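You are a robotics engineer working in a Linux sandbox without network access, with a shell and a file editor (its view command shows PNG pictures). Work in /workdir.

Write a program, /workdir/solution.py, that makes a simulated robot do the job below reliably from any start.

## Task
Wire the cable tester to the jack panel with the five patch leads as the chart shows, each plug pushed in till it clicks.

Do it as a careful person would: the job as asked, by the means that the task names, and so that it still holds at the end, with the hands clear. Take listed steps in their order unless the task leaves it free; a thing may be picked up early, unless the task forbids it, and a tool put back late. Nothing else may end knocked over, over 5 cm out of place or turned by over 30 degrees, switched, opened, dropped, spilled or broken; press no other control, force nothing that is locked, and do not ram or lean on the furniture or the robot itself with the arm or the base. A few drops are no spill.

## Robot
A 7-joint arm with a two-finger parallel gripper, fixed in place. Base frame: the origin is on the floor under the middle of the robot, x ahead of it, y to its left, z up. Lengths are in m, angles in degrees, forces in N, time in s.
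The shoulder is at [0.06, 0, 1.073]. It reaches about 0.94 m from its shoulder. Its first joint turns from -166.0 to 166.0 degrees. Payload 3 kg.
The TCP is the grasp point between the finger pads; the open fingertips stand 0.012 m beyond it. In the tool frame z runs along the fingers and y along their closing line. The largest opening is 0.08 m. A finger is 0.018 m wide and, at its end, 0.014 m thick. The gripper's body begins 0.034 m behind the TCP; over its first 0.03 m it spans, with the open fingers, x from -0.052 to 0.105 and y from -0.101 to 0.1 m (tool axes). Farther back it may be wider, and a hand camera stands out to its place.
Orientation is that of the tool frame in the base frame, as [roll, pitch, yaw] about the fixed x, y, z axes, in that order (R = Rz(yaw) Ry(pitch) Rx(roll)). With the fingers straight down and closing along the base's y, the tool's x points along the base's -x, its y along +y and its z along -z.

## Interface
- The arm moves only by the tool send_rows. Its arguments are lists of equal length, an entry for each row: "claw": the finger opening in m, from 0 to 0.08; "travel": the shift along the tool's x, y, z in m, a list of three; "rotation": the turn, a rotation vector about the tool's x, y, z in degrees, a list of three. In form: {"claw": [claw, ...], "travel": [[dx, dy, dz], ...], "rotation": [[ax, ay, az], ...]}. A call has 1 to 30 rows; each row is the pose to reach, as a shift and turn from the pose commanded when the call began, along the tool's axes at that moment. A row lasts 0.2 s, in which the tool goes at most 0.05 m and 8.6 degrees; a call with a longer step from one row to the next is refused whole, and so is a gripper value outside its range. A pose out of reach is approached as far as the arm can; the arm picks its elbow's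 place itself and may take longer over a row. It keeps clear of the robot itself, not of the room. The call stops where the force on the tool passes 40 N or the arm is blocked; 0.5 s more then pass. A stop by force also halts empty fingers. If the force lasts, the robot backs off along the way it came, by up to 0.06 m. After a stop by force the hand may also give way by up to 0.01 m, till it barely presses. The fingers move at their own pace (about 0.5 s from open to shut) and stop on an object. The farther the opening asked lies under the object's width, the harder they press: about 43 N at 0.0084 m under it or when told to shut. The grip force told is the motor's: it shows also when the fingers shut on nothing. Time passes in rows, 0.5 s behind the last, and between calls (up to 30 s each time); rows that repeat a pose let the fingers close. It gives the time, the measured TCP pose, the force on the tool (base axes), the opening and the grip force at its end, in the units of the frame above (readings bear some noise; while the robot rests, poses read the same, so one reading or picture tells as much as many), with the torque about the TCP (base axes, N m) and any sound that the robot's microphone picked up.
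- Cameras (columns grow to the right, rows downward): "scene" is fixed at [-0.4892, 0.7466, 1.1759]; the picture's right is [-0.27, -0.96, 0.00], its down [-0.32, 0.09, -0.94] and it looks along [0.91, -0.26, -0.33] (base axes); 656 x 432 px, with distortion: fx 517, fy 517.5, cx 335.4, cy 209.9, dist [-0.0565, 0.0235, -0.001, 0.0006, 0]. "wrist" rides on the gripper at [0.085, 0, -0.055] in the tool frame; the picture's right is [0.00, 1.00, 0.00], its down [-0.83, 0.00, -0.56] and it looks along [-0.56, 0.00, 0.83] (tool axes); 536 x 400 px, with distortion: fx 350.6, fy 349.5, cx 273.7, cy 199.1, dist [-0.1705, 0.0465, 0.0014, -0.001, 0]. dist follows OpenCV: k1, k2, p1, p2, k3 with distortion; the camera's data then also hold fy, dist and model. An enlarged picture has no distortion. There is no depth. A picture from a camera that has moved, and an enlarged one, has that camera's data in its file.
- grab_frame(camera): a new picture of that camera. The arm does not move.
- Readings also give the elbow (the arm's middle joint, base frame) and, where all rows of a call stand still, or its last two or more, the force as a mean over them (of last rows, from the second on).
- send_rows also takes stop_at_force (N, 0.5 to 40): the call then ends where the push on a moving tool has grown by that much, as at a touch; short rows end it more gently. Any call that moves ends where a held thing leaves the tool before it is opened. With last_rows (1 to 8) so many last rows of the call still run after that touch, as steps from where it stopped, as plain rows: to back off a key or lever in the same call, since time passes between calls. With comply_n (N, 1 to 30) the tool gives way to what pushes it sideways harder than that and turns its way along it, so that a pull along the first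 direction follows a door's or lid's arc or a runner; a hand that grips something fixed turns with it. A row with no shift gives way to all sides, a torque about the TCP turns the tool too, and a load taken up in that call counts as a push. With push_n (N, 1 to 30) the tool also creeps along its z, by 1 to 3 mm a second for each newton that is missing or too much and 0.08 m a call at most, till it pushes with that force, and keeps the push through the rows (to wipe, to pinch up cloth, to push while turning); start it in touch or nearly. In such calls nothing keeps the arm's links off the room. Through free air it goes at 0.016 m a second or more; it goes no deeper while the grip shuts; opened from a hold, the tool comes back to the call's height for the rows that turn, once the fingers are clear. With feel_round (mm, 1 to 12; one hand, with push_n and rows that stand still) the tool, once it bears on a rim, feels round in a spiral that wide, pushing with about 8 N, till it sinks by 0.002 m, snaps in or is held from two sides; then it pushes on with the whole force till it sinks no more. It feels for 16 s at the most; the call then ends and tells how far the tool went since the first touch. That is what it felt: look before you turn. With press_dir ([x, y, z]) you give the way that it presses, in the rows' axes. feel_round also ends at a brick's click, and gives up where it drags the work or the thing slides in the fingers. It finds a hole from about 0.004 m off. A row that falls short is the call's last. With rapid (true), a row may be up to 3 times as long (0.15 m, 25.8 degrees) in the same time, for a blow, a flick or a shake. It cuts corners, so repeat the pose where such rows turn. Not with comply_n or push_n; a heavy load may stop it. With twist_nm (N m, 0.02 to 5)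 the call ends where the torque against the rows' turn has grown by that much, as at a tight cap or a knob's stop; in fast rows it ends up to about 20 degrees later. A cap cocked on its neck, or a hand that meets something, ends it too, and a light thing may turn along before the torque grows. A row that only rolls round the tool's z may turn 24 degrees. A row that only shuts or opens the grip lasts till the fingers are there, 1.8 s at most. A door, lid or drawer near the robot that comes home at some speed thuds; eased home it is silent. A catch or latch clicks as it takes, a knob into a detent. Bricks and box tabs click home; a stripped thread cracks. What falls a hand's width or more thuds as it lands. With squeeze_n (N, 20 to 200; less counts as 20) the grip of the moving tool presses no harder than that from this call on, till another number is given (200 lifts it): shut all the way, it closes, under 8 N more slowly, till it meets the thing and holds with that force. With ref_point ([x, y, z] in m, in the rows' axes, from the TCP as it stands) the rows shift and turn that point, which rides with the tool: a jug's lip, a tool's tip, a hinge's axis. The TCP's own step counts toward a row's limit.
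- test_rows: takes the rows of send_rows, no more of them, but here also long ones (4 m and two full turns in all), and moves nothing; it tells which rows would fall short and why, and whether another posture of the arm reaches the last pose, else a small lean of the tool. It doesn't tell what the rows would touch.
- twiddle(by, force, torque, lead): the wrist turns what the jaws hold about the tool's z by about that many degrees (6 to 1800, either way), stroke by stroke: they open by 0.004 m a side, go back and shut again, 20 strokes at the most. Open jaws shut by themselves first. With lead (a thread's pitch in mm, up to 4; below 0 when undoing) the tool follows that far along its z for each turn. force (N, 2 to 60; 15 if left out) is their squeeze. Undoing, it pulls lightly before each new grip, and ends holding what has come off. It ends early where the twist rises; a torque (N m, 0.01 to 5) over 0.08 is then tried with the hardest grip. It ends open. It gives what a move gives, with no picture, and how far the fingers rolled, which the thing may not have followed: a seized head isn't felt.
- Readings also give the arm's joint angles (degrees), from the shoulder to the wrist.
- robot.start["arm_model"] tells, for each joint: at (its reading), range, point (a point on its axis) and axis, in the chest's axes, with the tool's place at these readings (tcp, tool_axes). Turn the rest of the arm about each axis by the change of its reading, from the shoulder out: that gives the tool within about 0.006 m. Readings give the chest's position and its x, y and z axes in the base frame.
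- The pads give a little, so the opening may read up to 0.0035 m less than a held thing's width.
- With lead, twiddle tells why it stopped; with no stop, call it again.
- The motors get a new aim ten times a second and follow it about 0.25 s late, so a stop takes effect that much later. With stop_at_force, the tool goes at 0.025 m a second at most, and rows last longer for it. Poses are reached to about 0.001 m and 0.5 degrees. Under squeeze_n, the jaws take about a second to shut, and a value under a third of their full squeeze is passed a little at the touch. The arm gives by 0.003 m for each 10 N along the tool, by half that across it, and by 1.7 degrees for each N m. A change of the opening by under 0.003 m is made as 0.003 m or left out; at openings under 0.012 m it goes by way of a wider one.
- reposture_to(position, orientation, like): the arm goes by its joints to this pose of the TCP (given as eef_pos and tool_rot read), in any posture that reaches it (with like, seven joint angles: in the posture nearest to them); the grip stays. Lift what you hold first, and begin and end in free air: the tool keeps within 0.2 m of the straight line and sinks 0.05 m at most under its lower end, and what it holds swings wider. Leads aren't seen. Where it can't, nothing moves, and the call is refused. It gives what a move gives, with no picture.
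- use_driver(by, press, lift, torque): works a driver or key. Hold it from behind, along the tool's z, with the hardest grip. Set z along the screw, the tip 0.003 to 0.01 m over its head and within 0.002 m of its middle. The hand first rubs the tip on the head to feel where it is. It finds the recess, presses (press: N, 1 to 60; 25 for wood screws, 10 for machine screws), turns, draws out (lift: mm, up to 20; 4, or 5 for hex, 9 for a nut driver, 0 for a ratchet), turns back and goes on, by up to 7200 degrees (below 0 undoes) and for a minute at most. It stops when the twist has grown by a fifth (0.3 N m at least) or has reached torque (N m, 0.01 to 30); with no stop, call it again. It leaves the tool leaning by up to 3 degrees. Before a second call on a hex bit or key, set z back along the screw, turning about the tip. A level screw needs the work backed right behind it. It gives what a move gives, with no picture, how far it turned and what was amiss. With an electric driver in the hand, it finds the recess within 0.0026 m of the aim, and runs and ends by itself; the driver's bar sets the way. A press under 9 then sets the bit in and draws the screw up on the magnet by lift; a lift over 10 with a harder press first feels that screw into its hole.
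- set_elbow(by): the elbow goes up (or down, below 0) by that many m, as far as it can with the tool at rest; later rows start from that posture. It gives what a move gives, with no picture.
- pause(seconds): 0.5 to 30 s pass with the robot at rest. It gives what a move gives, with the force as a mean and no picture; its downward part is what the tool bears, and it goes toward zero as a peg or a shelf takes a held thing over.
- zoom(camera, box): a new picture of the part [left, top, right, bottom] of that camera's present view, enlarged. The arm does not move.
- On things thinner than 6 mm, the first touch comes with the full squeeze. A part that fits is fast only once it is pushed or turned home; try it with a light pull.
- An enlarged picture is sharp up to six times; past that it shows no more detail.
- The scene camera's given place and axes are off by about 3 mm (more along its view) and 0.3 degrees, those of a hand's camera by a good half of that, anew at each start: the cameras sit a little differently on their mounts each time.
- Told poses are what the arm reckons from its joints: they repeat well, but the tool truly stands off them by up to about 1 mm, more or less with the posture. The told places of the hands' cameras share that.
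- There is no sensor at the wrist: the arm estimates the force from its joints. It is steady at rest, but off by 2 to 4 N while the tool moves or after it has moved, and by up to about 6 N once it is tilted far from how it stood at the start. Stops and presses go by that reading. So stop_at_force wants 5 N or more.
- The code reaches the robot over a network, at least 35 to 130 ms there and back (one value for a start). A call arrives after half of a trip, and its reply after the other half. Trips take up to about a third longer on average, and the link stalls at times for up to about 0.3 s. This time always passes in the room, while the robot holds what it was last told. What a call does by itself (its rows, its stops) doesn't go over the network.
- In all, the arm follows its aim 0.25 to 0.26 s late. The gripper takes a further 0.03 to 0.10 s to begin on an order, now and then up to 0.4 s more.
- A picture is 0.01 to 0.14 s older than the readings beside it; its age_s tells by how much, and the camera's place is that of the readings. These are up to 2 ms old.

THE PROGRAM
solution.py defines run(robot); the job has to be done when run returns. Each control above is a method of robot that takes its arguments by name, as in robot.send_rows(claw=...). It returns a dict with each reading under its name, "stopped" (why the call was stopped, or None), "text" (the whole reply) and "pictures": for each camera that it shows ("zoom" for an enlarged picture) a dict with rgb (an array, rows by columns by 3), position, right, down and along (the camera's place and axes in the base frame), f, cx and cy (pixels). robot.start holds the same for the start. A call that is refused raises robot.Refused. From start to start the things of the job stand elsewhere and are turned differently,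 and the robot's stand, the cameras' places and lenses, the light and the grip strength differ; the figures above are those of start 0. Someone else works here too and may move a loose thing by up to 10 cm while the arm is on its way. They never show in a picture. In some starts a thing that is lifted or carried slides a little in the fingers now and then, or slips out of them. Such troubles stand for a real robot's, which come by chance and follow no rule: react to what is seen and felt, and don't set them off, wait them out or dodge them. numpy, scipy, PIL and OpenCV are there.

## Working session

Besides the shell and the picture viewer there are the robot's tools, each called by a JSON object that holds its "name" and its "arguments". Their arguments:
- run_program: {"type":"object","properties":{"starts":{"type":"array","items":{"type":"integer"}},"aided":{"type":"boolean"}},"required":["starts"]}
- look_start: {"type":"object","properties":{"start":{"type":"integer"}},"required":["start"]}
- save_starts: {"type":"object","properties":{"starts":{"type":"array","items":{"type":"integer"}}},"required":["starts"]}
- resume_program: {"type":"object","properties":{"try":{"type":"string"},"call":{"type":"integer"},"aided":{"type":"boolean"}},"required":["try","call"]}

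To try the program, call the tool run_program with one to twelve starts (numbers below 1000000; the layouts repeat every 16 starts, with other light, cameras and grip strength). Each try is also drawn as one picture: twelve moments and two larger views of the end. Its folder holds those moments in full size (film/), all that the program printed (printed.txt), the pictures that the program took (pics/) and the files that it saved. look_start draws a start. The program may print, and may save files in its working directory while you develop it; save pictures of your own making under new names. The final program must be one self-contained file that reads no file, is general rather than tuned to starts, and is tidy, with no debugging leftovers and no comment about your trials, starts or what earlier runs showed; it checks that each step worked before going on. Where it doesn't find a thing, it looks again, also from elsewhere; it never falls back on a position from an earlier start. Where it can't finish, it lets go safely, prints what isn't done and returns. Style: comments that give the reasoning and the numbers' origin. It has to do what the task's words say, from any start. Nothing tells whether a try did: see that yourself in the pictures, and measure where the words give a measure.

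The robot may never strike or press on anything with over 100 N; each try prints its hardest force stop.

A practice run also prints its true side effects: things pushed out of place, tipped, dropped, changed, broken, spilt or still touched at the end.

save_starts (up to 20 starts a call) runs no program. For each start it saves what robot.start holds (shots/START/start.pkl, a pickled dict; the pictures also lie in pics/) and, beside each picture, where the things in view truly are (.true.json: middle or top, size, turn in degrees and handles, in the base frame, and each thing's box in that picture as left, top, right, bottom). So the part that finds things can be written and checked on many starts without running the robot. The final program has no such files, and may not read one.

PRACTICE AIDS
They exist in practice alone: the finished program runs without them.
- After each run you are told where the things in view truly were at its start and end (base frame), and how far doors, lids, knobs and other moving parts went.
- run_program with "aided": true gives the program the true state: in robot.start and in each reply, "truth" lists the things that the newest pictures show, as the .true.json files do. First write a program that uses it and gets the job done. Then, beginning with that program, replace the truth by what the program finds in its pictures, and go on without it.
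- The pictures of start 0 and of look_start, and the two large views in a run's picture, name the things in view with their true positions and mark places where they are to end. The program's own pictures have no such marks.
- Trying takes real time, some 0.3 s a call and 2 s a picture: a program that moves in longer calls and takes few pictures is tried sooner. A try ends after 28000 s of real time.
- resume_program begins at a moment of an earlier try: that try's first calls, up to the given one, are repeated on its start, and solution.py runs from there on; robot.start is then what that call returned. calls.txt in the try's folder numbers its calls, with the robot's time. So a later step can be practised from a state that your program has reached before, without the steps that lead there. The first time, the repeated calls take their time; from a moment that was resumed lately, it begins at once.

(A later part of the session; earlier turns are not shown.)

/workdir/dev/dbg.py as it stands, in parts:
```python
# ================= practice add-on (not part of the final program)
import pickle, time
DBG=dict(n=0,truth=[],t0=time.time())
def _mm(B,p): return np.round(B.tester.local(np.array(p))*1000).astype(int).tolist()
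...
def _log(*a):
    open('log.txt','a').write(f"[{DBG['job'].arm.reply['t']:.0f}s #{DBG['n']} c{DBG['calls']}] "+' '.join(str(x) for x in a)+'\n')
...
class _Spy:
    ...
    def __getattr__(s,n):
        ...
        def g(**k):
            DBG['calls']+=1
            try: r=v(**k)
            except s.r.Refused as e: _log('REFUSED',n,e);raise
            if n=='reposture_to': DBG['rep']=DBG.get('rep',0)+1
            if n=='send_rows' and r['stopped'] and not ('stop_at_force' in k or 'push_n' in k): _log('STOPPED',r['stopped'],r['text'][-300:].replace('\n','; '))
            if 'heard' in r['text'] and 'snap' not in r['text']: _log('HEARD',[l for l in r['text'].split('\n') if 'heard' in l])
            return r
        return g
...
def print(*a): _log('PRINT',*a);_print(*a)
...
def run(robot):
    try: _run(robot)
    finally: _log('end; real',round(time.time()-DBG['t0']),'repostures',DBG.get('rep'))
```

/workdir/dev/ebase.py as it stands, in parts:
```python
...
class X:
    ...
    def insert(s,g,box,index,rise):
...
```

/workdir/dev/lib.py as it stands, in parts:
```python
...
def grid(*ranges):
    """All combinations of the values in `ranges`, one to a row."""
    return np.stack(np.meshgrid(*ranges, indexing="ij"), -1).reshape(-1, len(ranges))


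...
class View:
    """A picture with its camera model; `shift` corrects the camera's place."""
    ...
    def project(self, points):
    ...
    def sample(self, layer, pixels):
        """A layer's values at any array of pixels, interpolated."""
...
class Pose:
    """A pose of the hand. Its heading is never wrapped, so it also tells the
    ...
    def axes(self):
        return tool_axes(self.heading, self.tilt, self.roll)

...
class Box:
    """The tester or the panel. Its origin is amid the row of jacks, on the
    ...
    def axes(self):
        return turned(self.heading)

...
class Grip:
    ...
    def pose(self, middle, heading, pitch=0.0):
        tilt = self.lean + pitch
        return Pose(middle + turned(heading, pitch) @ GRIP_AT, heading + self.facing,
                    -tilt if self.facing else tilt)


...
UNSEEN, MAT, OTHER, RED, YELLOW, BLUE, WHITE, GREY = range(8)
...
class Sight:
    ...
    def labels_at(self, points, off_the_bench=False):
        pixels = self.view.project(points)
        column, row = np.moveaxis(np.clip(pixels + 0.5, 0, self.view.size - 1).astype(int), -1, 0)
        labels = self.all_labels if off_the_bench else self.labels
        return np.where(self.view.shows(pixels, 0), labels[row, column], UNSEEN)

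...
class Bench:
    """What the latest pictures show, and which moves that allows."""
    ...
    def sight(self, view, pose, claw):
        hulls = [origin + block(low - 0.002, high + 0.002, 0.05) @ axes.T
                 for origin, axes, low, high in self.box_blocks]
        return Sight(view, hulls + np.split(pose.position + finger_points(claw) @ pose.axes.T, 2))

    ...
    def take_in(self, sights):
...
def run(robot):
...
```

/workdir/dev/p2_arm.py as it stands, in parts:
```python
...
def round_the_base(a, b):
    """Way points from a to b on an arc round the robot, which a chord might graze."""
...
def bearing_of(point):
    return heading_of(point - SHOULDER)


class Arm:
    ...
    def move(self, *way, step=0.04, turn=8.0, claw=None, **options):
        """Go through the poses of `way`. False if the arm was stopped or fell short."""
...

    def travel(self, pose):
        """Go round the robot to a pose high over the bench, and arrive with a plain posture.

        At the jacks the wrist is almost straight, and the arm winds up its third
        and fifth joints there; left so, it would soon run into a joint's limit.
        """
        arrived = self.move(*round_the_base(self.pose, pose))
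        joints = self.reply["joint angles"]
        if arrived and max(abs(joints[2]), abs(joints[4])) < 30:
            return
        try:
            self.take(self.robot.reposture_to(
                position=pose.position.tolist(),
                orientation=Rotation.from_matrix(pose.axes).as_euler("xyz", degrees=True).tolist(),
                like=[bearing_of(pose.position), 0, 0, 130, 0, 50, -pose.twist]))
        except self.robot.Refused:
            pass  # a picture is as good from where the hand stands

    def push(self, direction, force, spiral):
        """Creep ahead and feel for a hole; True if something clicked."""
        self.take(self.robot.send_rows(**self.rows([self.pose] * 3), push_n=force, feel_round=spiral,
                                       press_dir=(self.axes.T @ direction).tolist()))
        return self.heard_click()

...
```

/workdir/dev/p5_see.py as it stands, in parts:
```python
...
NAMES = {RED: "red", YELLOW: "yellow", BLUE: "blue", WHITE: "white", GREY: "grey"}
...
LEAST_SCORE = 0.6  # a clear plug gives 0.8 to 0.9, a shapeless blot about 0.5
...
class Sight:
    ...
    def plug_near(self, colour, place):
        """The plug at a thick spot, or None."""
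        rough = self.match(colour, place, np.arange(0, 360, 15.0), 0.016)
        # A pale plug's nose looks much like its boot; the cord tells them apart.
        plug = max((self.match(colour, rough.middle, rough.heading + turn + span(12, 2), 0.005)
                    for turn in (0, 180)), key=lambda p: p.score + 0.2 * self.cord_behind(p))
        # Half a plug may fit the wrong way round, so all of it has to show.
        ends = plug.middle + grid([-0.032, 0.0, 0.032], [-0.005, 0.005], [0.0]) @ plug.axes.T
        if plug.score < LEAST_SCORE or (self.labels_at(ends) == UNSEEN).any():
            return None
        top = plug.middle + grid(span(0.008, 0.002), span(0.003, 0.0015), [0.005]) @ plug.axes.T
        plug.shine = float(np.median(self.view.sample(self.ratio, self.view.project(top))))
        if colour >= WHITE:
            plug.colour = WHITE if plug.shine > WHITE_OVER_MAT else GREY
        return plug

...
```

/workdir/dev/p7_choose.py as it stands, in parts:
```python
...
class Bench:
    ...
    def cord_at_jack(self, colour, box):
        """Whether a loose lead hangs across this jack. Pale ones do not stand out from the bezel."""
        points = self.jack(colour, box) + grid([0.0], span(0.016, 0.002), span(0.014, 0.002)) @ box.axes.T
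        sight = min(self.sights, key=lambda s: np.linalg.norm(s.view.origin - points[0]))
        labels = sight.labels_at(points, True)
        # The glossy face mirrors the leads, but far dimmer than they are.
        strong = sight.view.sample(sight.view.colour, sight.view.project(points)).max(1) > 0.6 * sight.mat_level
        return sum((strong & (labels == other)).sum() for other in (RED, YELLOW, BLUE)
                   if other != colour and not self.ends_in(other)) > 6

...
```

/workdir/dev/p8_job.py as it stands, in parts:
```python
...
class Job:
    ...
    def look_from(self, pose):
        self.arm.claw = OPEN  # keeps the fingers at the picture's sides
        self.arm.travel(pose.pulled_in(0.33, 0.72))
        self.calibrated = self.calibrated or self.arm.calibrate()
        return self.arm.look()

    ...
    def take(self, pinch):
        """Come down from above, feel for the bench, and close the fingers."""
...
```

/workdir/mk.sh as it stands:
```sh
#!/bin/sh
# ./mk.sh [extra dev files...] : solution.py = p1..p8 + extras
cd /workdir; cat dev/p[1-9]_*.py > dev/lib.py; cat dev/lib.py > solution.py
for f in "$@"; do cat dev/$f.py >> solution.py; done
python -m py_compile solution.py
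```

View /workdir/runs/020_start9/film.png

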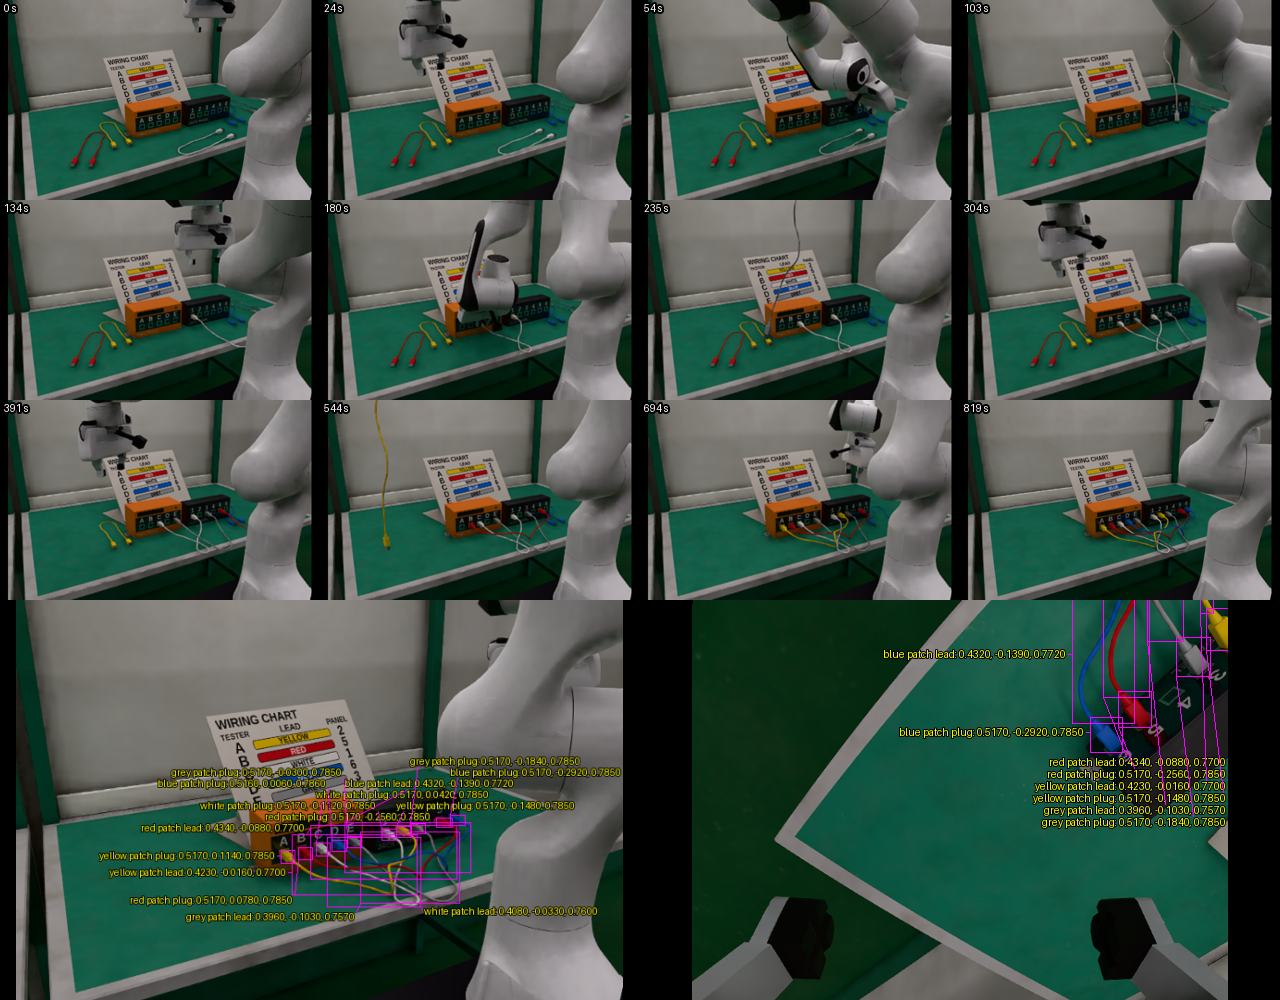

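```bash
cd /workdir; cat > dev/common.py <<'EOF'
import sys,pickle,glob,time,os;sys.path.insert(0,'/workdir/dev')
from lib import *
np.set_printoptions(linewidth=200,suppress=True,precision=3)
RUNS=sorted(glob.glob('/workdir/runs/009*')+glob.glob('/workdir/runs/01[01]*'),key=lambda r:int(r.split('start')[1])%16)
CH={WHITE:(2,0),YELLOW:(0,1),RED:(1,4),BLUE:(3,5),GREY:(4,2)}
def pose_of(d):
    h,ro,dip=Rotation.from_matrix(d['axes']@np.diag([-1.,1,-1])).as_euler('ZXY',degrees=True);return Pose(d['tcp'],h,-dip,ro)
def boxes(t,p):
    T=Box('tester',5,.101,.1,.062);T.origin,T.heading=t;P=Box('panel',6,.113,.05,.049);P.origin,P.heading=p;return T,P
def first(L):
    r=RUNS[L];a,b=[pickle.load(open(r+f'/{n}.pkl','rb')) for n in ('L3','L4')]
    B=Bench(*boxes((a['origin'],a['heading']),(b['origin'],b['heading'])),CH)
    ds=[pickle.load(open(r+f'/{o}.pkl','rb')) for o in ('O0','O1','O2')]
    B.sights=[B.sight(View(d),pose_of(d),0.08) for d in ds];return B
def load(run,ns):
    ds=[pickle.load(open(glob.glob(f'/workdir/runs/{run}/{n:03d}_L.pkl')[0],'rb')) for n in ns]
    B=Bench(*boxes(ds[0]['T'],ds[0]['P']),CH)
    B.seated={(c,B.tester if b=='tester' else B.panel):s for (c,b),s in ds[-1]['seated'].items()}
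    return B,[B.sight(View(d),pose_of(d),d['width']) for d in ds],ds
PAL=np.array([(0,0,0),(20,90,60),(90,60,90),(255,0,0),(255,255,0),(0,80,255),(255,255,255),(140,140,140)],np.uint8)
EOF
cat > /tmp/t.py <<'EOF'
exec(open('/workdir/dev/common.py').read())
tiles=[]
for L in (0,1,2,10,12,4):
    B=first(L);T=B.tester
    pts=T.origin+grid([0.0],np.arange(0.1,-0.1,-0.0005),np.arange(0.04,-0.04,-0.0005))@T.axes.T
    s=min(B.sights,key=lambda s:np.linalg.norm(s.view.origin-T.origin))
    c=s.view.sample(s.view.colour,s.view.project(pts)).reshape(400,160,3).transpose(1,0,2)
    l=s.labels_at(pts,True).reshape(400,160).T
    y=c.max(2)[l==YELLOW]/s.mat_level
    print(L,s.mat_level,np.percentile(y,[10,50,90,99]))
    tiles.append(np.vstack([np.uint8(c),PAL[l*(c.max(2)>0.6*s.mat_level)]]))
cv2.imwrite('/workdir/pics/a.png',np.vstack([np.hstack(tiles[:3]),np.hstack(tiles[3:])])[...,::-1])
import cProfile,pstats
cProfile.run('B.take_in(B.sights)','/tmp/p')
pstats.Stats('/tmp/p').sort_stats('tottime').print_stats(5)
EOF
python /tmp/t.py | grep -v '^$'
```

```text
0 133.9462 [0.269 0.648 1.334 1.488]
1 127.25008 [0.343 0.633 1.155 1.306]
2 84.600624 [0.297 0.469 0.764 1.035]
10 124.31885 [0.275 0.512 0.803 0.957]
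12 161.90279 [0.259 0.52  0.966 1.199]
4 127.59162 [0.242 0.373 0.676 1.113]
Mon Dec 28 13:56:04 2026    /tmp/p
         3076080 function calls (3076072 primitive calls) in 10.843 seconds
   Ordered by: internal time
   List reduced from 210 to 5 due to restriction <5>
   ncalls  tottime  percall  cumtime  percall filename:lineno(function)
     7800    6.055    0.001    6.055    0.001 {matchTemplate}
    63340    0.743    0.000    0.943    0.000 /workdir/dev/lib.py:35(turned)
    23400    0.490    0.000    2.311    0.000 /workdir/dev/lib.py:656(cast)
     7800    0.283    0.000    3.725    0.000 /workdir/dev/lib.py:650(stencil)
     7812    0.280    0.000    0.280    0.000 {dilate}
```

View /workdir/pics/a.png

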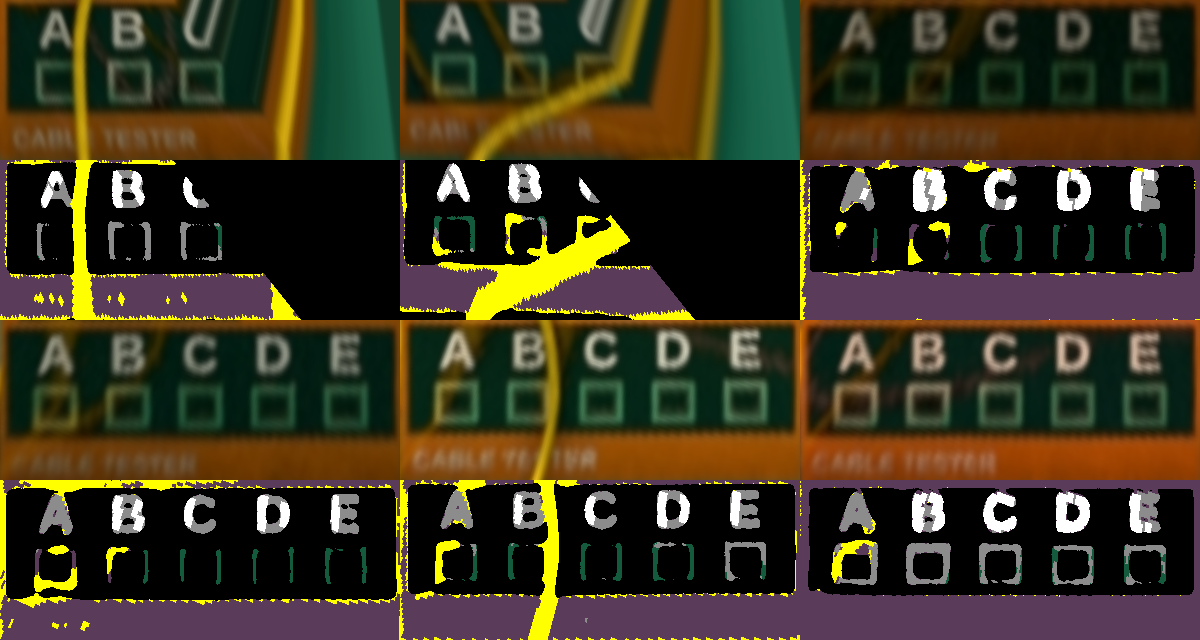

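```bash
cd /workdir; python - <<'EOF'
s=open('dev/p7_choose.py').read()
a=s.index("        sight = min(self.sights, key=lambda s: np.linalg.norm(s.view.origin - points[0]))");b=s.index("        return sum((strong")
s=s[:a]+'''        sight = min(self.sights, key=lambda s: np.linalg.norm(s.view.project(points[0]) - s.view.centre))
        labels, view = sight.labels_at(points, True), sight.view
        # The face and the bezels mirror the leads, but dimmer than the mat.
        strong = view.sample(view.colour, view.project(points)).max(1) > 0.95 * sight.mat_level
'''+s[b:]
open('dev/p7_choose.py','w').write(s)
s=open('dev/p5_see.py').read()
s=s.replace('''        # A pale plug's nose looks''','''        if rough.score < LEAST_SCORE - 0.1:
            return None
        # A pale plug's nose looks''')
open('dev/p5_see.py','w').write(s)
s=open('dev/p2_arm.py').read()
a=s.index("    def travel(self");b=s.index("    def push(self")
s=s[:a]+'''    def travel(self, pose):
        """Go round the robot to a pose high over the bench."""
        if not self.move(*round_the_base(self.pose, pose)):
            self.reposture(pose)

    def unwind(self):
        """At the jacks the wrist is almost straight, and the arm winds up its third
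        and fifth joints there; left so, it would soon run into a joint's limit."""
        joints = self.reply["joint angles"]
        if max(abs(joints[2]), abs(joints[4])) > 35:
            self.reposture(self.pose)

    def reposture(self, pose):
        """Go to a pose by the joints, with the elbow up and the arm in one plane."""
        try:
            self.take(self.robot.reposture_to(
                position=pose.position.tolist(),
                orientation=Rotation.from_matrix(pose.axes).as_euler("xyz", degrees=True).tolist(),
                like=[bearing_of(pose.position), 0, 0, 130, 0, 50, -pose.twist]))
        except self.robot.Refused:
            pass  # the next step starts from where the hand stands, and checks its own end

'''+s[b:]
open('dev/p2_arm.py','w').write(s)
s=open('dev/p8_job.py').read()
s=s.replace('''        self.calibrated = self''','''        self.arm.unwind()
        self.calibrated = self''')
open('dev/p8_job.py','w').write(s)
s=open('dev/dbg.py').read()
s=s.replace("""            if n=='send_rows' and r['stopped'] and not ('stop_at_force' in k or 'push_n' in k): _log('STOPPED',r['stopped'],r['text'][-300:].replace('\\n','; '))
""","""            if r.get('stopped') and n!='test_rows':
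                key=__import__('re').sub(r'[0-9.]+','#',r['stopped'])
                DBG.setdefault('why',collections.Counter())[key[:90]]+=1
                if not ('stop_at_force' in k or 'push_n' in k) or 'passed' in key or 'block' in key or DBG['why'][key[:90]]==1: _log('STOPPED',n,[x for x in k if x not in ('claw','travel','rotation')],r['stopped'][:130],r['wrist_force'],r['eef_pos'])
""").replace("DBG.get('rep'))","DBG.get('rep'),dict(DBG.get('why',{})))")
s=s.replace("import pickle, time","import pickle, time\nT0=time.process_time()").replace("'repostures',","'cpu',round(time.process_time()-T0),'repostures',")
open('dev/dbg.py','w').write(s)
EOF
./mk.sh dbg; cat > /tmp/t.py <<'EOF'
exec(open('/workdir/dev/common.py').read())
for L in range(16):
    B=first(L);print(L,[NAMES[c][0]+b.name[0] for c in NAMES for b in B.boxes if B.cord_at_jack(c,b)],end='; ')
t=time.time();B.take_in(B.sights);print(time.time()-t,len(B.plugs))
EOF
python /tmp/t.py
```

```text
0 ['wt']; 1 ['rt', 'bt', 'wt']; 2 []; 3 []; 4 []; 5 []; 6 []; 7 []; 8 []; 9 []; 10 []; 11 []; 12 ['rt']; 13 []; 14 []; 15 []; 6.655198574066162 10
```

{"name": "run_program", "arguments": {"starts": [0,1,2,4,5,6,7,8], "aided": true}}

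```text
start 0: the program ran to its end; ended at 843 s after 441 calls; force stops 0; side effects: none; picture: runs/021_start0/film.png
truly, at the start (base frame, m): red patch lead middle [0.281, 0.787, 0.743]; red patch plug middle [0.161, 0.729, 0.746], turned 104.0 degrees; red patch plug middle [0.148, 0.784, 0.746], turned 104.0 degrees; yellow patch lead middle [0.3, 0.542, 0.796]; yellow patch plug middle [0.228, 0.47, 0.747], turned 127.0 degrees; yellow patch plug middle [0.195, 0.514, 0.747], turned 127.0 degrees; white patch lead middle [0.272, 0.456, 0.743]; white patch plug middle [0.353, 0.428, 0.746], turned -118.0 degrees; white patch plug middle [0.327, 0.378, 0.746], turned -118.0 degrees; blue patch lead middle [0.58, 0.277, 0.744]; blue patch plug middle [0.523, 0.228, 0.746], turned 172.0 degrees; blue patch plug middle [0.468, 0.235, 0.746], turned 172.0 degrees; grey patch lead middle [0.681, 0.231, 0.743]; grey patch plug middle [0.635, 0.121, 0.746], turned 165.0 degrees; grey patch plug middle [0.581, 0.136, 0.746], turned 165.0 degrees
truly, at the end (base frame, m): red patch lead middle [0.368, 0.377, 0.773]; red patch plug middle [0.547, 0.327, 0.785], turned -46.0 degrees; red patch plug middle [0.311, 0.563, 0.785], turned -45.0 degrees; yellow patch lead middle [0.306, 0.415, 0.763]; yellow patch plug middle [0.47, 0.403, 0.785], turned 134.0 degrees; yellow patch plug middle [0.285, 0.588, 0.785], turned 136.0 degrees; white patch lead middle [0.319, 0.42, 0.755]; white patch plug middle [0.336, 0.537, 0.785], turned -44.0 degrees; white patch plug middle [0.445, 0.428, 0.785], turned -46.0 degrees; blue patch lead middle [0.42, 0.354, 0.772]; blue patch plug middle [0.572, 0.301, 0.785], turned -47.0 degrees; blue patch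 plug middle [0.362, 0.511, 0.785], turned -44.0 degrees; grey patch lead middle [0.342, 0.364, 0.76]; grey patch plug middle [0.387, 0.486, 0.785], turned -45.0 degrees; grey patch plug middle [0.496, 0.377, 0.785], turned -45.0 degrees
Trying again, as the white plug did not click into the tester.
Trying again, as the yellow plug did not click into the panel.
All five leads are wired as the chart shows.

start 1: the program crashed; ended at 743 s after 384 calls; force stops 0; side effects: none; picture: runs/021_start1/film.png
truly, at the start (base frame, m): red patch lead middle [0.203, 0.663, 0.743]; red patch plug middle [0.15, 0.541, 0.746], turned 145.0 degrees; red patch plug middle [0.104, 0.573, 0.746], turned 145.0 degrees; yellow patch lead middle [0.352, 0.525, 0.766]; yellow patch plug middle [0.263, 0.517, 0.746], turned 122.0 degrees; yellow patch plug middle [0.233, 0.564, 0.746], turned 122.0 degrees; white patch lead middle [0.355, 0.359, 0.743]; white patch plug middle [0.476, 0.304, 0.746], turned -126.0 degrees; white patch plug middle [0.443, 0.259, 0.746], turned -126.0 degrees; blue patch lead middle [0.639, 0.265, 0.743]; blue patch plug middle [0.587, 0.151, 0.746], turned 156.0 degrees; blue patch plug middle [0.536, 0.174, 0.746], turned 156.0 degrees; grey patch lead middle [0.817, 0.199, 0.743]; grey patch plug middle [0.755, 0.081, 0.746], turned 140.0 degrees; grey patch plug middle [0.712, 0.117, 0.746], turned 140.0 degrees
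truly, at the end (base frame, m): red patch lead middle [0.373, 0.387, 0.778]; red patch plug middle [0.547, 0.326, 0.785], turned -46.0 degrees; red patch plug middle [0.311, 0.562, 0.785], turned -44.0 degrees; yellow patch lead middle [0.339, 0.501, 0.824]; yellow patch plug middle [0.227, 0.587, 0.766], turned 175.0 degrees; yellow patch plug middle [0.47, 0.403, 0.785], turned -45.0 degrees; white patch lead middle [0.302, 0.397, 0.762]; white patch plug middle [0.336, 0.537, 0.785], turned -45.0 degrees; white patch plug middle [0.445, 0.428, 0.785], turned -45.0 degrees; blue patch lead middle [0.407, 0.344, 0.771]; blue patch plug middle [0.572, 0.301, 0.785], turned -46.0 degrees; blue patch plug middle [0.362, 0.511, 0.785], turned -44.0 degrees; grey patch lead middle [0.366, 0.357, 0.759]; grey patch plug middle [0.496, 0.377, 0.785], turned -46.0 degrees; grey patch plug middle [0.387, 0.486, 0.786], turned -45.0 degrees
Trying again, as the white plug did not click into the tester.
Trying again, as the yellow plug cannot be gripped where it lies.
Traceback (most recent call last):
  File "solution.py", line 1467, in wire_all
    self.finish_lead(begun[0]) if begun else self.begin_lead()
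    ~~~~~~~~~~~~~~~~^^^^^^^^^^
  File "solution.py", line 1429, in finish_lead
    elif self.take_for_wiring(bench.loose(colour)[0]):
         ~~~~~~~~~~~~~~~~~~~~^^^^^^^^^^^^^^^^^^^^^^^^
  File "solution.py", line 1343, in take_for_wiring
    self.shift(plug)
    ~~~~~~~~~~^^^^^^
  File "solution.py", line 1330, in shift
    raise Trouble(f"the {NAMES[plug.colour]} plug cannot be gripped where it lies")
<run_path>.Trouble: the yellow plug cannot be gripped where it lies

During handling of the above exception, another exception occurred:

Traceback (most recent call last):
  File "solution.py", line 1562, in run
    try: _run(robot)
         ~~~~^^^^^^^
  File "solution.py", line 1480, in run
    job.wire_all()
    ~~~~~~~~~~~~^^
  File "solution.py", line 1470, in wire_all
    self.clear_hand()
    ~~~~~~~~~~~~~~~^^
  File "solution.py", line 1441, in clear_hand
    self.let_go(max(arm.claw, arm.width + 0.012))
    ~~~~~~~~~~~^^^^^^^^^^^^^^^^^^^^^^^^^^^^^^^^^^
  File "solution.py", line 1313, in let_go
    arm.set_claw(claw)
    ~~~~~~~~~~~~^^^^^^
  File "solution.py", line 389, in set_claw
    self.take(self.robot.send_rows(**self.rows([self.pose] * 3)))
              ~~~~~~~~~~~~~~~~~~~~^^^^^^^^^^^^^^^^^^^^^^^^^^^^^^
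  File "solution.py", line 1521, in g
    try: r=v(**k)
           ~^^^^^
Refused: 0.092 is not a number from 0 to 0.08

start 2: the program ran to its end; ended at 753 s after 413 calls; force stops 0; side effects: none; picture: runs/021_start2/film.png
truly, at the start (base frame, m): red patch lead middle [0.719, 0.385, 0.743]; red patch plug middle [0.608, 0.311, 0.746], turned 112.0 degrees; red patch plug middle [0.587, 0.363, 0.746], turned 112.0 degrees; yellow patch lead middle [0.552, 0.184, 0.743]; yellow patch plug middle [0.469, 0.076, 0.746], turned 112.0 degrees; yellow patch plug middle [0.448, 0.128, 0.746], turned 112.0 degrees; white patch lead middle [0.395, -0.022, 0.743]; white patch plug middle [0.452, -0.143, 0.746], turned -167.0 degrees; white patch plug middle [0.398, -0.156, 0.746], turned -167.0 degrees; blue patch lead middle [0.594, -0.386, 0.743]; blue patch plug middle [0.461, -0.383, 0.746], turned 77.0 degrees; blue patch plug middle [0.474, -0.329, 0.746], turned 77.0 degrees; grey patch lead middle [0.537, -0.493, 0.743]; grey patch plug middle [0.411, -0.537, 0.746], turned 97.0 degrees; grey patch plug middle [0.405, -0.481, 0.746], turned 97.0 degrees
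truly, at the end (base frame, m): red patch lead middle [0.436, -0.088, 0.771]; red patch plug middle [0.517, -0.256, 0.785], turned -91.0 degrees; red patch plug middle [0.517, 0.077, 0.785], turned -88.0 degrees; yellow patch lead middle [0.413, -0.035, 0.769]; yellow patch plug middle [0.517, 0.114, 0.786], turned -90.0 degrees; yellow patch plug middle [0.517, -0.148, 0.785], turned -90.0 degrees; white patch lead middle [0.395, -0.035, 0.757]; white patch plug middle [0.517, 0.042, 0.785], turned -89.0 degrees; white patch plug middle [0.517, -0.112, 0.785], turned -91.0 degrees; blue patch lead middle [0.425, -0.145, 0.771]; blue patch plug middle [0.517, -0.292, 0.785], turned -91.0 degrees; blue patch plug middle [0.517, 0.006, 0.786], turned -90.0 degrees; grey patch lead middle [0.397, -0.108, 0.757]; grey patch plug middle [0.517, -0.03, 0.785], turned -89.0 degrees; grey patch plug middle [0.517, -0.183, 0.785], turned -92.0 degrees
Trying again, as the yellow plug is out of reach.
All five leads are wired as the chart shows.

start 4: the program ran to its end; ended at 648 s after 337 calls; force stops 0; side effects: none; picture: runs/021_start4/film.png
truly, at the start (base frame, m): red patch lead middle [0.297, 0.478, 0.743]; red patch plug middle [0.188, 0.401, 0.746], turned 114.0 degrees; red patch plug middle [0.166, 0.452, 0.746], turned 114.0 degrees; yellow patch lead middle [0.31, 0.413, 0.745]; yellow patch plug middle [0.292, 0.279, 0.747], turned 155.0 degrees; yellow patch plug middle [0.241, 0.303, 0.746], turned 155.0 degrees; white patch lead middle [0.342, 0.307, 0.743]; white patch plug middle [0.436, 0.212, 0.746], turned -147.0 degrees; white patch plug middle [0.389, 0.182, 0.746], turned -147.0 degrees; blue patch lead middle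 [0.758, 0.095, 0.744]; blue patch plug middle [0.712, -0.028, 0.746], turned 145.0 degrees; blue patch plug middle [0.663, 0.0, 0.746], turned 147.0 degrees; grey patch lead middle [0.801, 0.003, 0.744]; grey patch plug middle [0.813, -0.132, 0.746], turned 174.0 degrees; grey patch plug middle [0.758, -0.12, 0.746], turned 173.0 degrees
truly, at the end (base frame, m): red patch lead middle [0.436, 0.168, 0.762]; red patch plug middle [0.382, 0.35, 0.785], turned -44.0 degrees; red patch plug middle [0.617, 0.114, 0.785], turned -45.0 degrees; yellow patch lead middle [0.395, 0.218, 0.772]; yellow patch plug middle [0.541, 0.191, 0.785], turned -46.0 degrees; yellow patch plug middle [0.356, 0.375, 0.785], turned -44.0 degrees; white patch lead middle [0.432, 0.195, 0.762]; white patch plug middle [0.516, 0.216, 0.785], turned 135.0 degrees; white patch plug middle [0.407, 0.325, 0.785], turned -44.0 degrees; blue patch lead middle [0.461, 0.128, 0.761]; blue patch plug middle [0.433, 0.299, 0.785], turned -45.0 degrees; blue patch plug middle [0.643, 0.089, 0.785], turned -45.0 degrees; grey patch lead middle [0.427, 0.152, 0.76]; grey patch plug middle [0.566, 0.165, 0.785], turned -46.0 degrees; grey patch plug middle [0.458, 0.274, 0.785], turned -45.0 degrees
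All five leads are wired as the chart shows.

start 5: the program crashed; ended at 1359 s after 736 calls; force stops 0; side effects: none; picture: runs/021_start5/film.png
truly, at the start (base frame, m): red patch lead middle [0.387, 0.663, 0.743]; red patch plug middle [0.267, 0.606, 0.746], turned 103.0 degrees; red patch plug middle [0.254, 0.661, 0.746], turned 103.0 degrees; yellow patch lead middle [0.377, 0.498, 0.743]; yellow patch plug middle [0.266, 0.423, 0.746], turned 110.0 degrees; yellow patch plug middle [0.247, 0.475, 0.746], turned 110.0 degrees; white patch lead middle [0.399, 0.178, 0.743]; white patch plug middle [0.524, 0.133, 0.746], turned -122.0 degrees; white patch plug middle [0.495, 0.085, 0.746], turned -122.0 degrees; blue patch lead middle [0.823, 0.113, 0.743]; blue patch plug middle [0.76, -0.004, 0.746], turned 140.0 degrees; blue patch plug middle [0.717, 0.032, 0.746], turned 139.0 degrees; grey patch lead middle [0.743, -0.032, 0.743]; grey patch plug middle [0.656, -0.062, 0.746], turned 141.0 degrees; grey patch plug middle [0.613, -0.026, 0.746], turned 141.0 degrees
truly, at the end (base frame, m): red patch lead middle [0.354, 0.683, 0.743]; red patch plug middle [0.221, 0.659, 0.746], turned 92.0 degrees; red patch plug middle [0.228, 0.721, 0.746], turned 88.0 degrees; yellow patch lead middle [0.372, 0.204, 0.764]; yellow patch plug middle [0.356, 0.375, 0.785], turned -44.0 degrees; yellow patch plug middle [0.541, 0.191, 0.785], turned -46.0 degrees; white patch lead middle [0.374, 0.185, 0.757]; white patch plug middle [0.407, 0.325, 0.785], turned -45.0 degrees; white patch plug middle [0.516, 0.216, 0.785], turned -45.0 degrees; blue patch lead middle [0.464, 0.122, 0.765]; blue patch plug middle [0.433, 0.299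, 0.785], turned -44.0 degrees; blue patch plug middle [0.643, 0.088, 0.785], turned -45.0 degrees; grey patch lead middle [0.41, 0.171, 0.759]; grey patch plug middle [0.458, 0.274, 0.785], turned -45.0 degrees; grey patch plug middle [0.567, 0.165, 0.784], turned -45.0 degrees
Trying again, as no lead is in sight that could be taken.
Traceback (most recent call last):
  File "solution.py", line 1467, in wire_all
    self.finish_lead(begun[0]) if begun else self.begin_lead()
                                             ~~~~~~~~~~~~~~~^^
  File "solution.py", line 1405, in begin_lead
    _, colour, laying, plug = self.cheapest(
                              ~~~~~~~~~~~~~^
  File "solution.py", line 1401, in cheapest
    raise Trouble("no lead is in sight that could be taken")
<run_path>.Trouble: no lead is in sight that could be taken

During handling of the above exception, another exception occurred:

Traceback (most recent call last):
  File "solution.py", line 1562, in run
    try: _run(robot)
         ~~~~^^^^^^^
  File "solution.py", line 1480, in run
    job.wire_all()
    ~~~~~~~~~~~~^^
  File "solution.py", line 1470, in wire_all
    self.clear_hand()
    ~~~~~~~~~~~~~~~^^
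  File "solution.py", line 1441, in clear_hand
    self.let_go(max(arm.claw, arm.width + 0.012))
    ~~~~~~~~~~~^^^^^^^^^^^^^^^^^^^^^^^^^^^^^^^^^^
  File "solution.py", line 1313, in let_go
    arm.set_claw(claw)
    ~~~~~~~~~~~~^^^^^^
  File "solution.py", line 389, in set_claw
    self.take(self.robot.send_rows(**self.rows([self.pose] * 3)))
              ~~~~~~~~~~~~~~~~~~~~^^^^^^^^^^^^^^^^^^^^^^^^^^^^^^
  File "solution.py", line 1521, in g
    try: r=v(**k)
           ~^^^^^
Refused: 0.0919 is not a number from 0 to 0.08

start 6: the program ran to its end; ended at 824 s after 443 calls; force stops 0; side effects: none; picture: runs/021_start6/film.png
truly, at the start (base frame, m): red patch lead middle [0.187, 0.616, 0.743]; red patch plug middle [0.163, 0.484, 0.746], turned 158.0 degrees; red patch plug middle [0.111, 0.505, 0.746], turned 158.0 degrees; yellow patch lead middle [0.366, 0.491, 0.743]; yellow patch plug middle [0.275, 0.39, 0.746], turned 120.0 degrees; yellow patch plug middle [0.247, 0.439, 0.746], turned 120.0 degrees; white patch lead middle [0.397, 0.303, 0.743]; white patch plug middle [0.5, 0.216, 0.746], turned -145.0 degrees; white patch plug middle [0.454, 0.184, 0.746], turned -145.0 degrees; blue patch lead middle [0.745, 0.041, 0.744]; blue patch plug middle [0.622, -0.01, 0.746], turned 101.0 degrees; blue patch plug middle [0.612, 0.045, 0.746], turned 100.0 degrees; grey patch lead middle [0.837, 0.022, 0.744]; grey patch plug middle [0.842, -0.111, 0.746], turned 170.0 degrees; grey patch plug middle [0.787, -0.101, 0.747], turned 170.0 degrees
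truly, at the end (base frame, m): red patch lead middle [0.434, 0.168, 0.763]; red patch plug middle [0.382, 0.35, 0.785], turned -44.0 degrees; red patch plug middle [0.617, 0.114, 0.785], turned -47.0 degrees; yellow patch lead middle [0.378, 0.216, 0.771]; yellow patch plug middle [0.541, 0.19, 0.786], turned -45.0 degrees; yellow patch plug middle [0.356, 0.376, 0.785], turned -45.0 degrees; white patch lead middle [0.38, 0.18, 0.756]; white patch plug middle [0.407, 0.325, 0.785], turned -44.0 degrees; white patch plug middle [0.515, 0.216, 0.785], turned -46.0 degrees; blue patch lead middle [0.464, 0.121, 0.766]; blue patch plug middle [0.433, 0.299, 0.785], turned -44.0 degrees; blue patch plug middle [0.643, 0.089, 0.785], turned -45.0 degrees; grey patch lead middle [0.427, 0.131, 0.759]; grey patch plug middle [0.458, 0.274, 0.785], turned -45.0 degrees; grey patch plug middle [0.566, 0.165, 0.785], turned -46.0 degrees
Trying again, as the white plug did not click into the tester.
Trying again, as a finger came down on something beside the blue plug.
All five leads are wired as the chart shows.

start 7: the program ran to its end; ended at 667 s after 354 calls; force stops 0; side effects: none; picture: runs/021_start7/film.png
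truly, at the start (base frame, m): red patch lead middle [0.204, 0.548, 0.743]; red patch plug middle [0.166, 0.42, 0.746], turned 152.0 degrees; red patch plug middle [0.117, 0.446, 0.746], turned 152.0 degrees; yellow patch lead middle [0.364, 0.516, 0.743]; yellow patch plug middle [0.261, 0.431, 0.746], turned 117.0 degrees; yellow patch plug middle [0.236, 0.481, 0.746], turned 117.0 degrees; white patch lead middle [0.498, 0.179, 0.743]; white patch plug middle [0.569, 0.062, 0.746], turned -170.0 degrees; white patch plug middle [0.514, 0.052, 0.746], turned -170.0 degrees; blue patch lead middle [0.762, 0.02, 0.746]; blue patch plug middle [0.662, -0.076, 0.747], turned 123.0 degrees; blue patch plug middle [0.639, -0.017, 0.747], turned 122.0 degrees; grey patch lead middle [0.759, -0.011, 0.743]; grey patch plug middle [0.769, -0.143, 0.746], turned 170.0 degrees; grey patch plug middle [0.713, -0.137, 0.746], turned 173.0 degrees; wiring chart middle [0.662, 0.546, 0.873], turned -44.0 degrees
truly, at the end (base frame, m): red patch lead middle [0.442, 0.174, 0.77]; red patch plug middle [0.617, 0.114, 0.785], turned -46.0 degrees; red patch plug middle [0.382, 0.35, 0.785], turned -44.0 degrees; yellow patch lead middle [0.377, 0.201, 0.761]; yellow patch plug middle [0.356, 0.376, 0.785], turned -45.0 degrees; yellow patch plug middle [0.541, 0.191, 0.785], turned -45.0 degrees; white patch lead middle [0.377, 0.181, 0.76]; white patch plug middle [0.407, 0.325, 0.785], turned -45.0 degrees; white patch plug middle [0.515, 0.216, 0.785], turned -47.0 degrees; blue patch lead middle [0.464, 0.123, 0.767]; blue patch plug middle [0.432, 0.299, 0.785], turned -45.0 degrees; blue patch plug middle [0.643, 0.089, 0.785], turned -45.0 degrees; grey patch lead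 middle [0.421, 0.138, 0.757]; grey patch plug middle [0.458, 0.274, 0.785], turned -45.0 degrees; grey patch plug middle [0.566, 0.165, 0.785], turned -47.0 degrees
Trying again, as a finger came down on something beside the white plug.
All five leads are wired as the chart shows.

start 8: the program ran to its end; ended at 766 s after 412 calls; force stops 1, the hardest at 40 N; side effects: none; picture: runs/021_start8/film.png
truly, at the start (base frame, m): red patch lead middle [0.73, 0.358, 0.743]; red patch plug middle [0.615, 0.291, 0.746], turned 108.0 degrees; red patch plug middle [0.598, 0.344, 0.746], turned 108.0 degrees; yellow patch lead middle [0.504, 0.162, 0.744]; yellow patch plug middle [0.391, 0.081, 0.747], turned 103.0 degrees; yellow patch plug middle [0.388, 0.129, 0.746], turned 102.0 degrees; white patch lead middle [0.448, 0.036, 0.743]; white patch plug middle [0.462, -0.097, 0.746], turned 174.0 degrees; white patch plug middle [0.406, -0.091, 0.746], turned 174.0 degrees; blue patch lead middle [0.52, -0.407, 0.743]; blue patch plug middle [0.386, -0.401, 0.746], turned 68.0 degrees; blue patch plug middle [0.407, -0.349, 0.746], turned 68.0 degrees; grey patch lead middle [0.692, -0.419, 0.743]; grey patch plug middle [0.6, -0.515, 0.746], turned 124.0 degrees; grey patch plug middle [0.568, -0.469, 0.746], turned 124.0 degrees
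truly, at the end (base frame, m): red patch lead middle [0.431, -0.089, 0.769]; red patch plug middle [0.517, -0.256, 0.785], turned -90.0 degrees; red patch plug middle [0.517, 0.077, 0.785], turned -88.0 degrees; yellow patch lead middle [0.43, -0.014, 0.764]; yellow patch plug middle [0.517, -0.148, 0.785], turned -91.0 degrees; yellow patch plug middle [0.517, 0.114, 0.784], turned -89.0 degrees; white patch lead middle [0.41, -0.031, 0.756]; white patch plug middle [0.517, -0.112, 0.785], turned -91.0 degrees; white patch plug middle [0.517, 0.042, 0.784], turned -89.0 degrees; blue patch lead middle [0.415, -0.145, 0.76]; blue patch plug middle [0.517, 0.006, 0.785], turned -90.0 degrees; blue patch plug middle [0.517, -0.292, 0.785], turned -91.0 degrees; grey patch lead middle [0.395, -0.108, 0.76]; grey patch plug middle [0.517, -0.03, 0.785], turned -90.0 degrees; grey patch plug middle [0.517, -0.184, 0.785], turned -90.0 degrees
Trying again, as a finger came down on something beside the grey plug.
All five leads are wired as the chart shows.
```

```bash
cd /workdir
for s in 0 1 2 4 5 6 7 8; do echo "== $s"; grep -h "end;" runs/021_start$s/log.txt | cut -c1-70;  done; grep -h STOPPED runs/021_start*/log.txt | cut -d']' -f2- | cut -c1-150 | sed 's/row [0-9]*/row/; s/\[-\?[0-9].*//' | sort | uniq -c | sort -rn | head -12; grep -n -B4 -A3 "False\|PRINT Try" runs/021_start0/log.txt | grep -v survey | cut -c1-230
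```

```text
== 0
[843s #80 c441] end; real 1423 cpu 86 repostures 14 {'stopped in row #
== 1
[733s #77 c384] end; real 1193 cpu 100 repostures 11 {'stopped in row 
== 2
[752s #77 c413] end; real 1172 cpu 87 repostures 21 {'stopped in row #
== 4
[648s #64 c337] end; real 1042 cpu 72 repostures 12 {'stopped in row #
== 5
[1354s #126 c736] end; real 1613 cpu 150 repostures 39 {'stopped in ro
== 6
[824s #81 c443] end; real 1207 cpu 95 repostures 19 {'stopped in row #
== 7
[667s #67 c354] end; real 1056 cpu 82 repostures 10 {'stopped in row #
== 8
[766s #77 c412] end; real 1133 cpu 90 repostures 18 {'stopped in row #
      8  STOPPED send_rows ['stop_at_force'] stopped in row: the force on the tool changed by as much as was asked; the commanded pose now lies on the row's
      8  STOPPED send_rows ['push_n', 'feel_round', 'press_dir'] stopped in row: it sank and bears again, or is held from two sides; the commanded pose is n
      1  STOPPED send_rows ['stop_at_force'] stopped in row: the force on the tool passed its limit at 40 N (the readings are from after the stop); the comm
11-[102s #15 c56]  close white sc 0.86 moved [-0.2  3.3] err [ 1.3  1.7 -4.5] -6 size [0.014, 0.013, 0.051] tilt 74 [0.737, 0.766]
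12-[102s #15 c56]  take white 0 25 skew 0  twist 62
13-[113s #15 c64]   w 0.0138 F 42.7 rise 1.1
14-[122s #16 c70]   in hand [-0.5 -0.6  3.5] tilt 74 yaw 0 w 0.0138
15:[133s #16 c71]   push 25 4 False [16.5  0.6  1.7] [91, 36, -19, 127, 44, -3, -12] t: 132.7; eef_pos: [0.3255, 0.5272, 0.7968]; tool_rot: [-179.4, 24.2, -134.9]; wrist_force: [-1.8, -0.9, -1.9]; mean force: [-7.03, -6.4, -1.21];
16-[134s #17 c74]   in hand [-1.6 -0.2  4.5] tilt 78 yaw 1 w 0.0138
17:[142s #17 c75]   push 30 8 False [17.2  0.5  1. ] [87, 36, -15, 127, 43, -4, -13] t: 142.5; eef_pos: [0.3261, 0.5271, 0.7951]; tool_rot: [179.3, 24.3, -135.2]; wrist_force: [0.0, -3.0, -0.3]; mean force: [-7.53, -6.69, -2.78]; 
18:[143s #17 c76] PRINT Trying again, as the white plug did not click into the tester.
19-[145s #17 c77]  set down [-107, -20, -28]
21-[172s #21 c91]  close white sc 0.85 moved [1.5 0.1] err [ 0.1 -0.8 -1.5] 0 size [0.014, 0.013, 0.051] tilt 87 [0.739, 0.757]
--
39-[320s #35 c174]  close blue sc 0.93 moved [0. 0.] err [ 0.3  0.4 -1.5] 1 size [0.014, 0.013, 0.051] tilt 84 [0.739, 0.757]
40-[320s #35 c174]  take blue 0 25 skew 0  twist 85
41-[330s #35 c182]   w 0.0138 F 43.4 rise 0.6
42-[343s #36 c189]   in hand [-0.2 -0.6  1.3] tilt 84 yaw 0 w 0.0138
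43:[348s #36 c190]   push 25 4 False [18.7  0.5  0.7] [17, 33, 19, 129, 43, -6, -59] t: 347.8; eef_pos: [0.5639, 0.2925, 0.7945]; tool_rot: [179.7, 24.3, -134.9]; wrist_force: [-3.7, -2.5, -3.6]; mean force: [-6.23, -5.17, -1.27];
44-[350s #37 c194]   in hand [-0.5 -0.3  1.8] tilt 88 yaw 0 w 0.0135
45-[355s #37 c195]   push 30 8 True [22.9  0.2  0.3] [18, 34, 18, 128, 43, -5, -58] 
--
48-[378s #41 c206]  take yellow 0 25 skew 0  twist 154
49-[390s #41 c216]   w 0.0124 F 43.2 rise 0.8
50-[390s #41 c216]  lay panel -1.0 0.22
51-[412s #42 c225]   in hand [-1.7 -0.6  0.9] tilt 89 yaw 155 w 0.0124
52:[430s #42 c226]   push 25 4 False [13.9  1.5  1.3] [38, 31, 10, 137, 20, -13, -20] t: 429.7; eef_pos: [0.4568, 0.3909, 0.7947]; tool_rot: [179.1, 24.6, -134.7]; wrist_force: [-8.2, -5.9, 2.6]; mean force: [-5.98, -4.61, -1.21];
53-[432s #43 c230]   in hand [-2.6 -0.9  0.2] tilt 85 yaw 91 w 0.0122
54:[450s #43 c231]   push 30 8 False [12.8 -2.2 -7.2] [38, 32, 10, 136, 19, -13, -19] t: 450.4; eef_pos: [0.4591, 0.3883, 0.7869]; tool_rot: [179.0, 24.5, -135.6]; wrist_force: [-4.0, -7.5, -0.8]; mean force: [-5.46, -4.21, -0.21]
55:[451s #43 c232] PRINT Trying again, as the yellow plug did not click into the panel.
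56-[454s #43 c233]  set down [-127, -320, -28]
58-[486s #47 c248]  close yellow sc 0.8 moved [ 0.3 -1. ] err [ 2.  -0.8 -2.5] 178 size [0.014, 0.013, 0.051] tilt 91 [0.74, 0.759]
```

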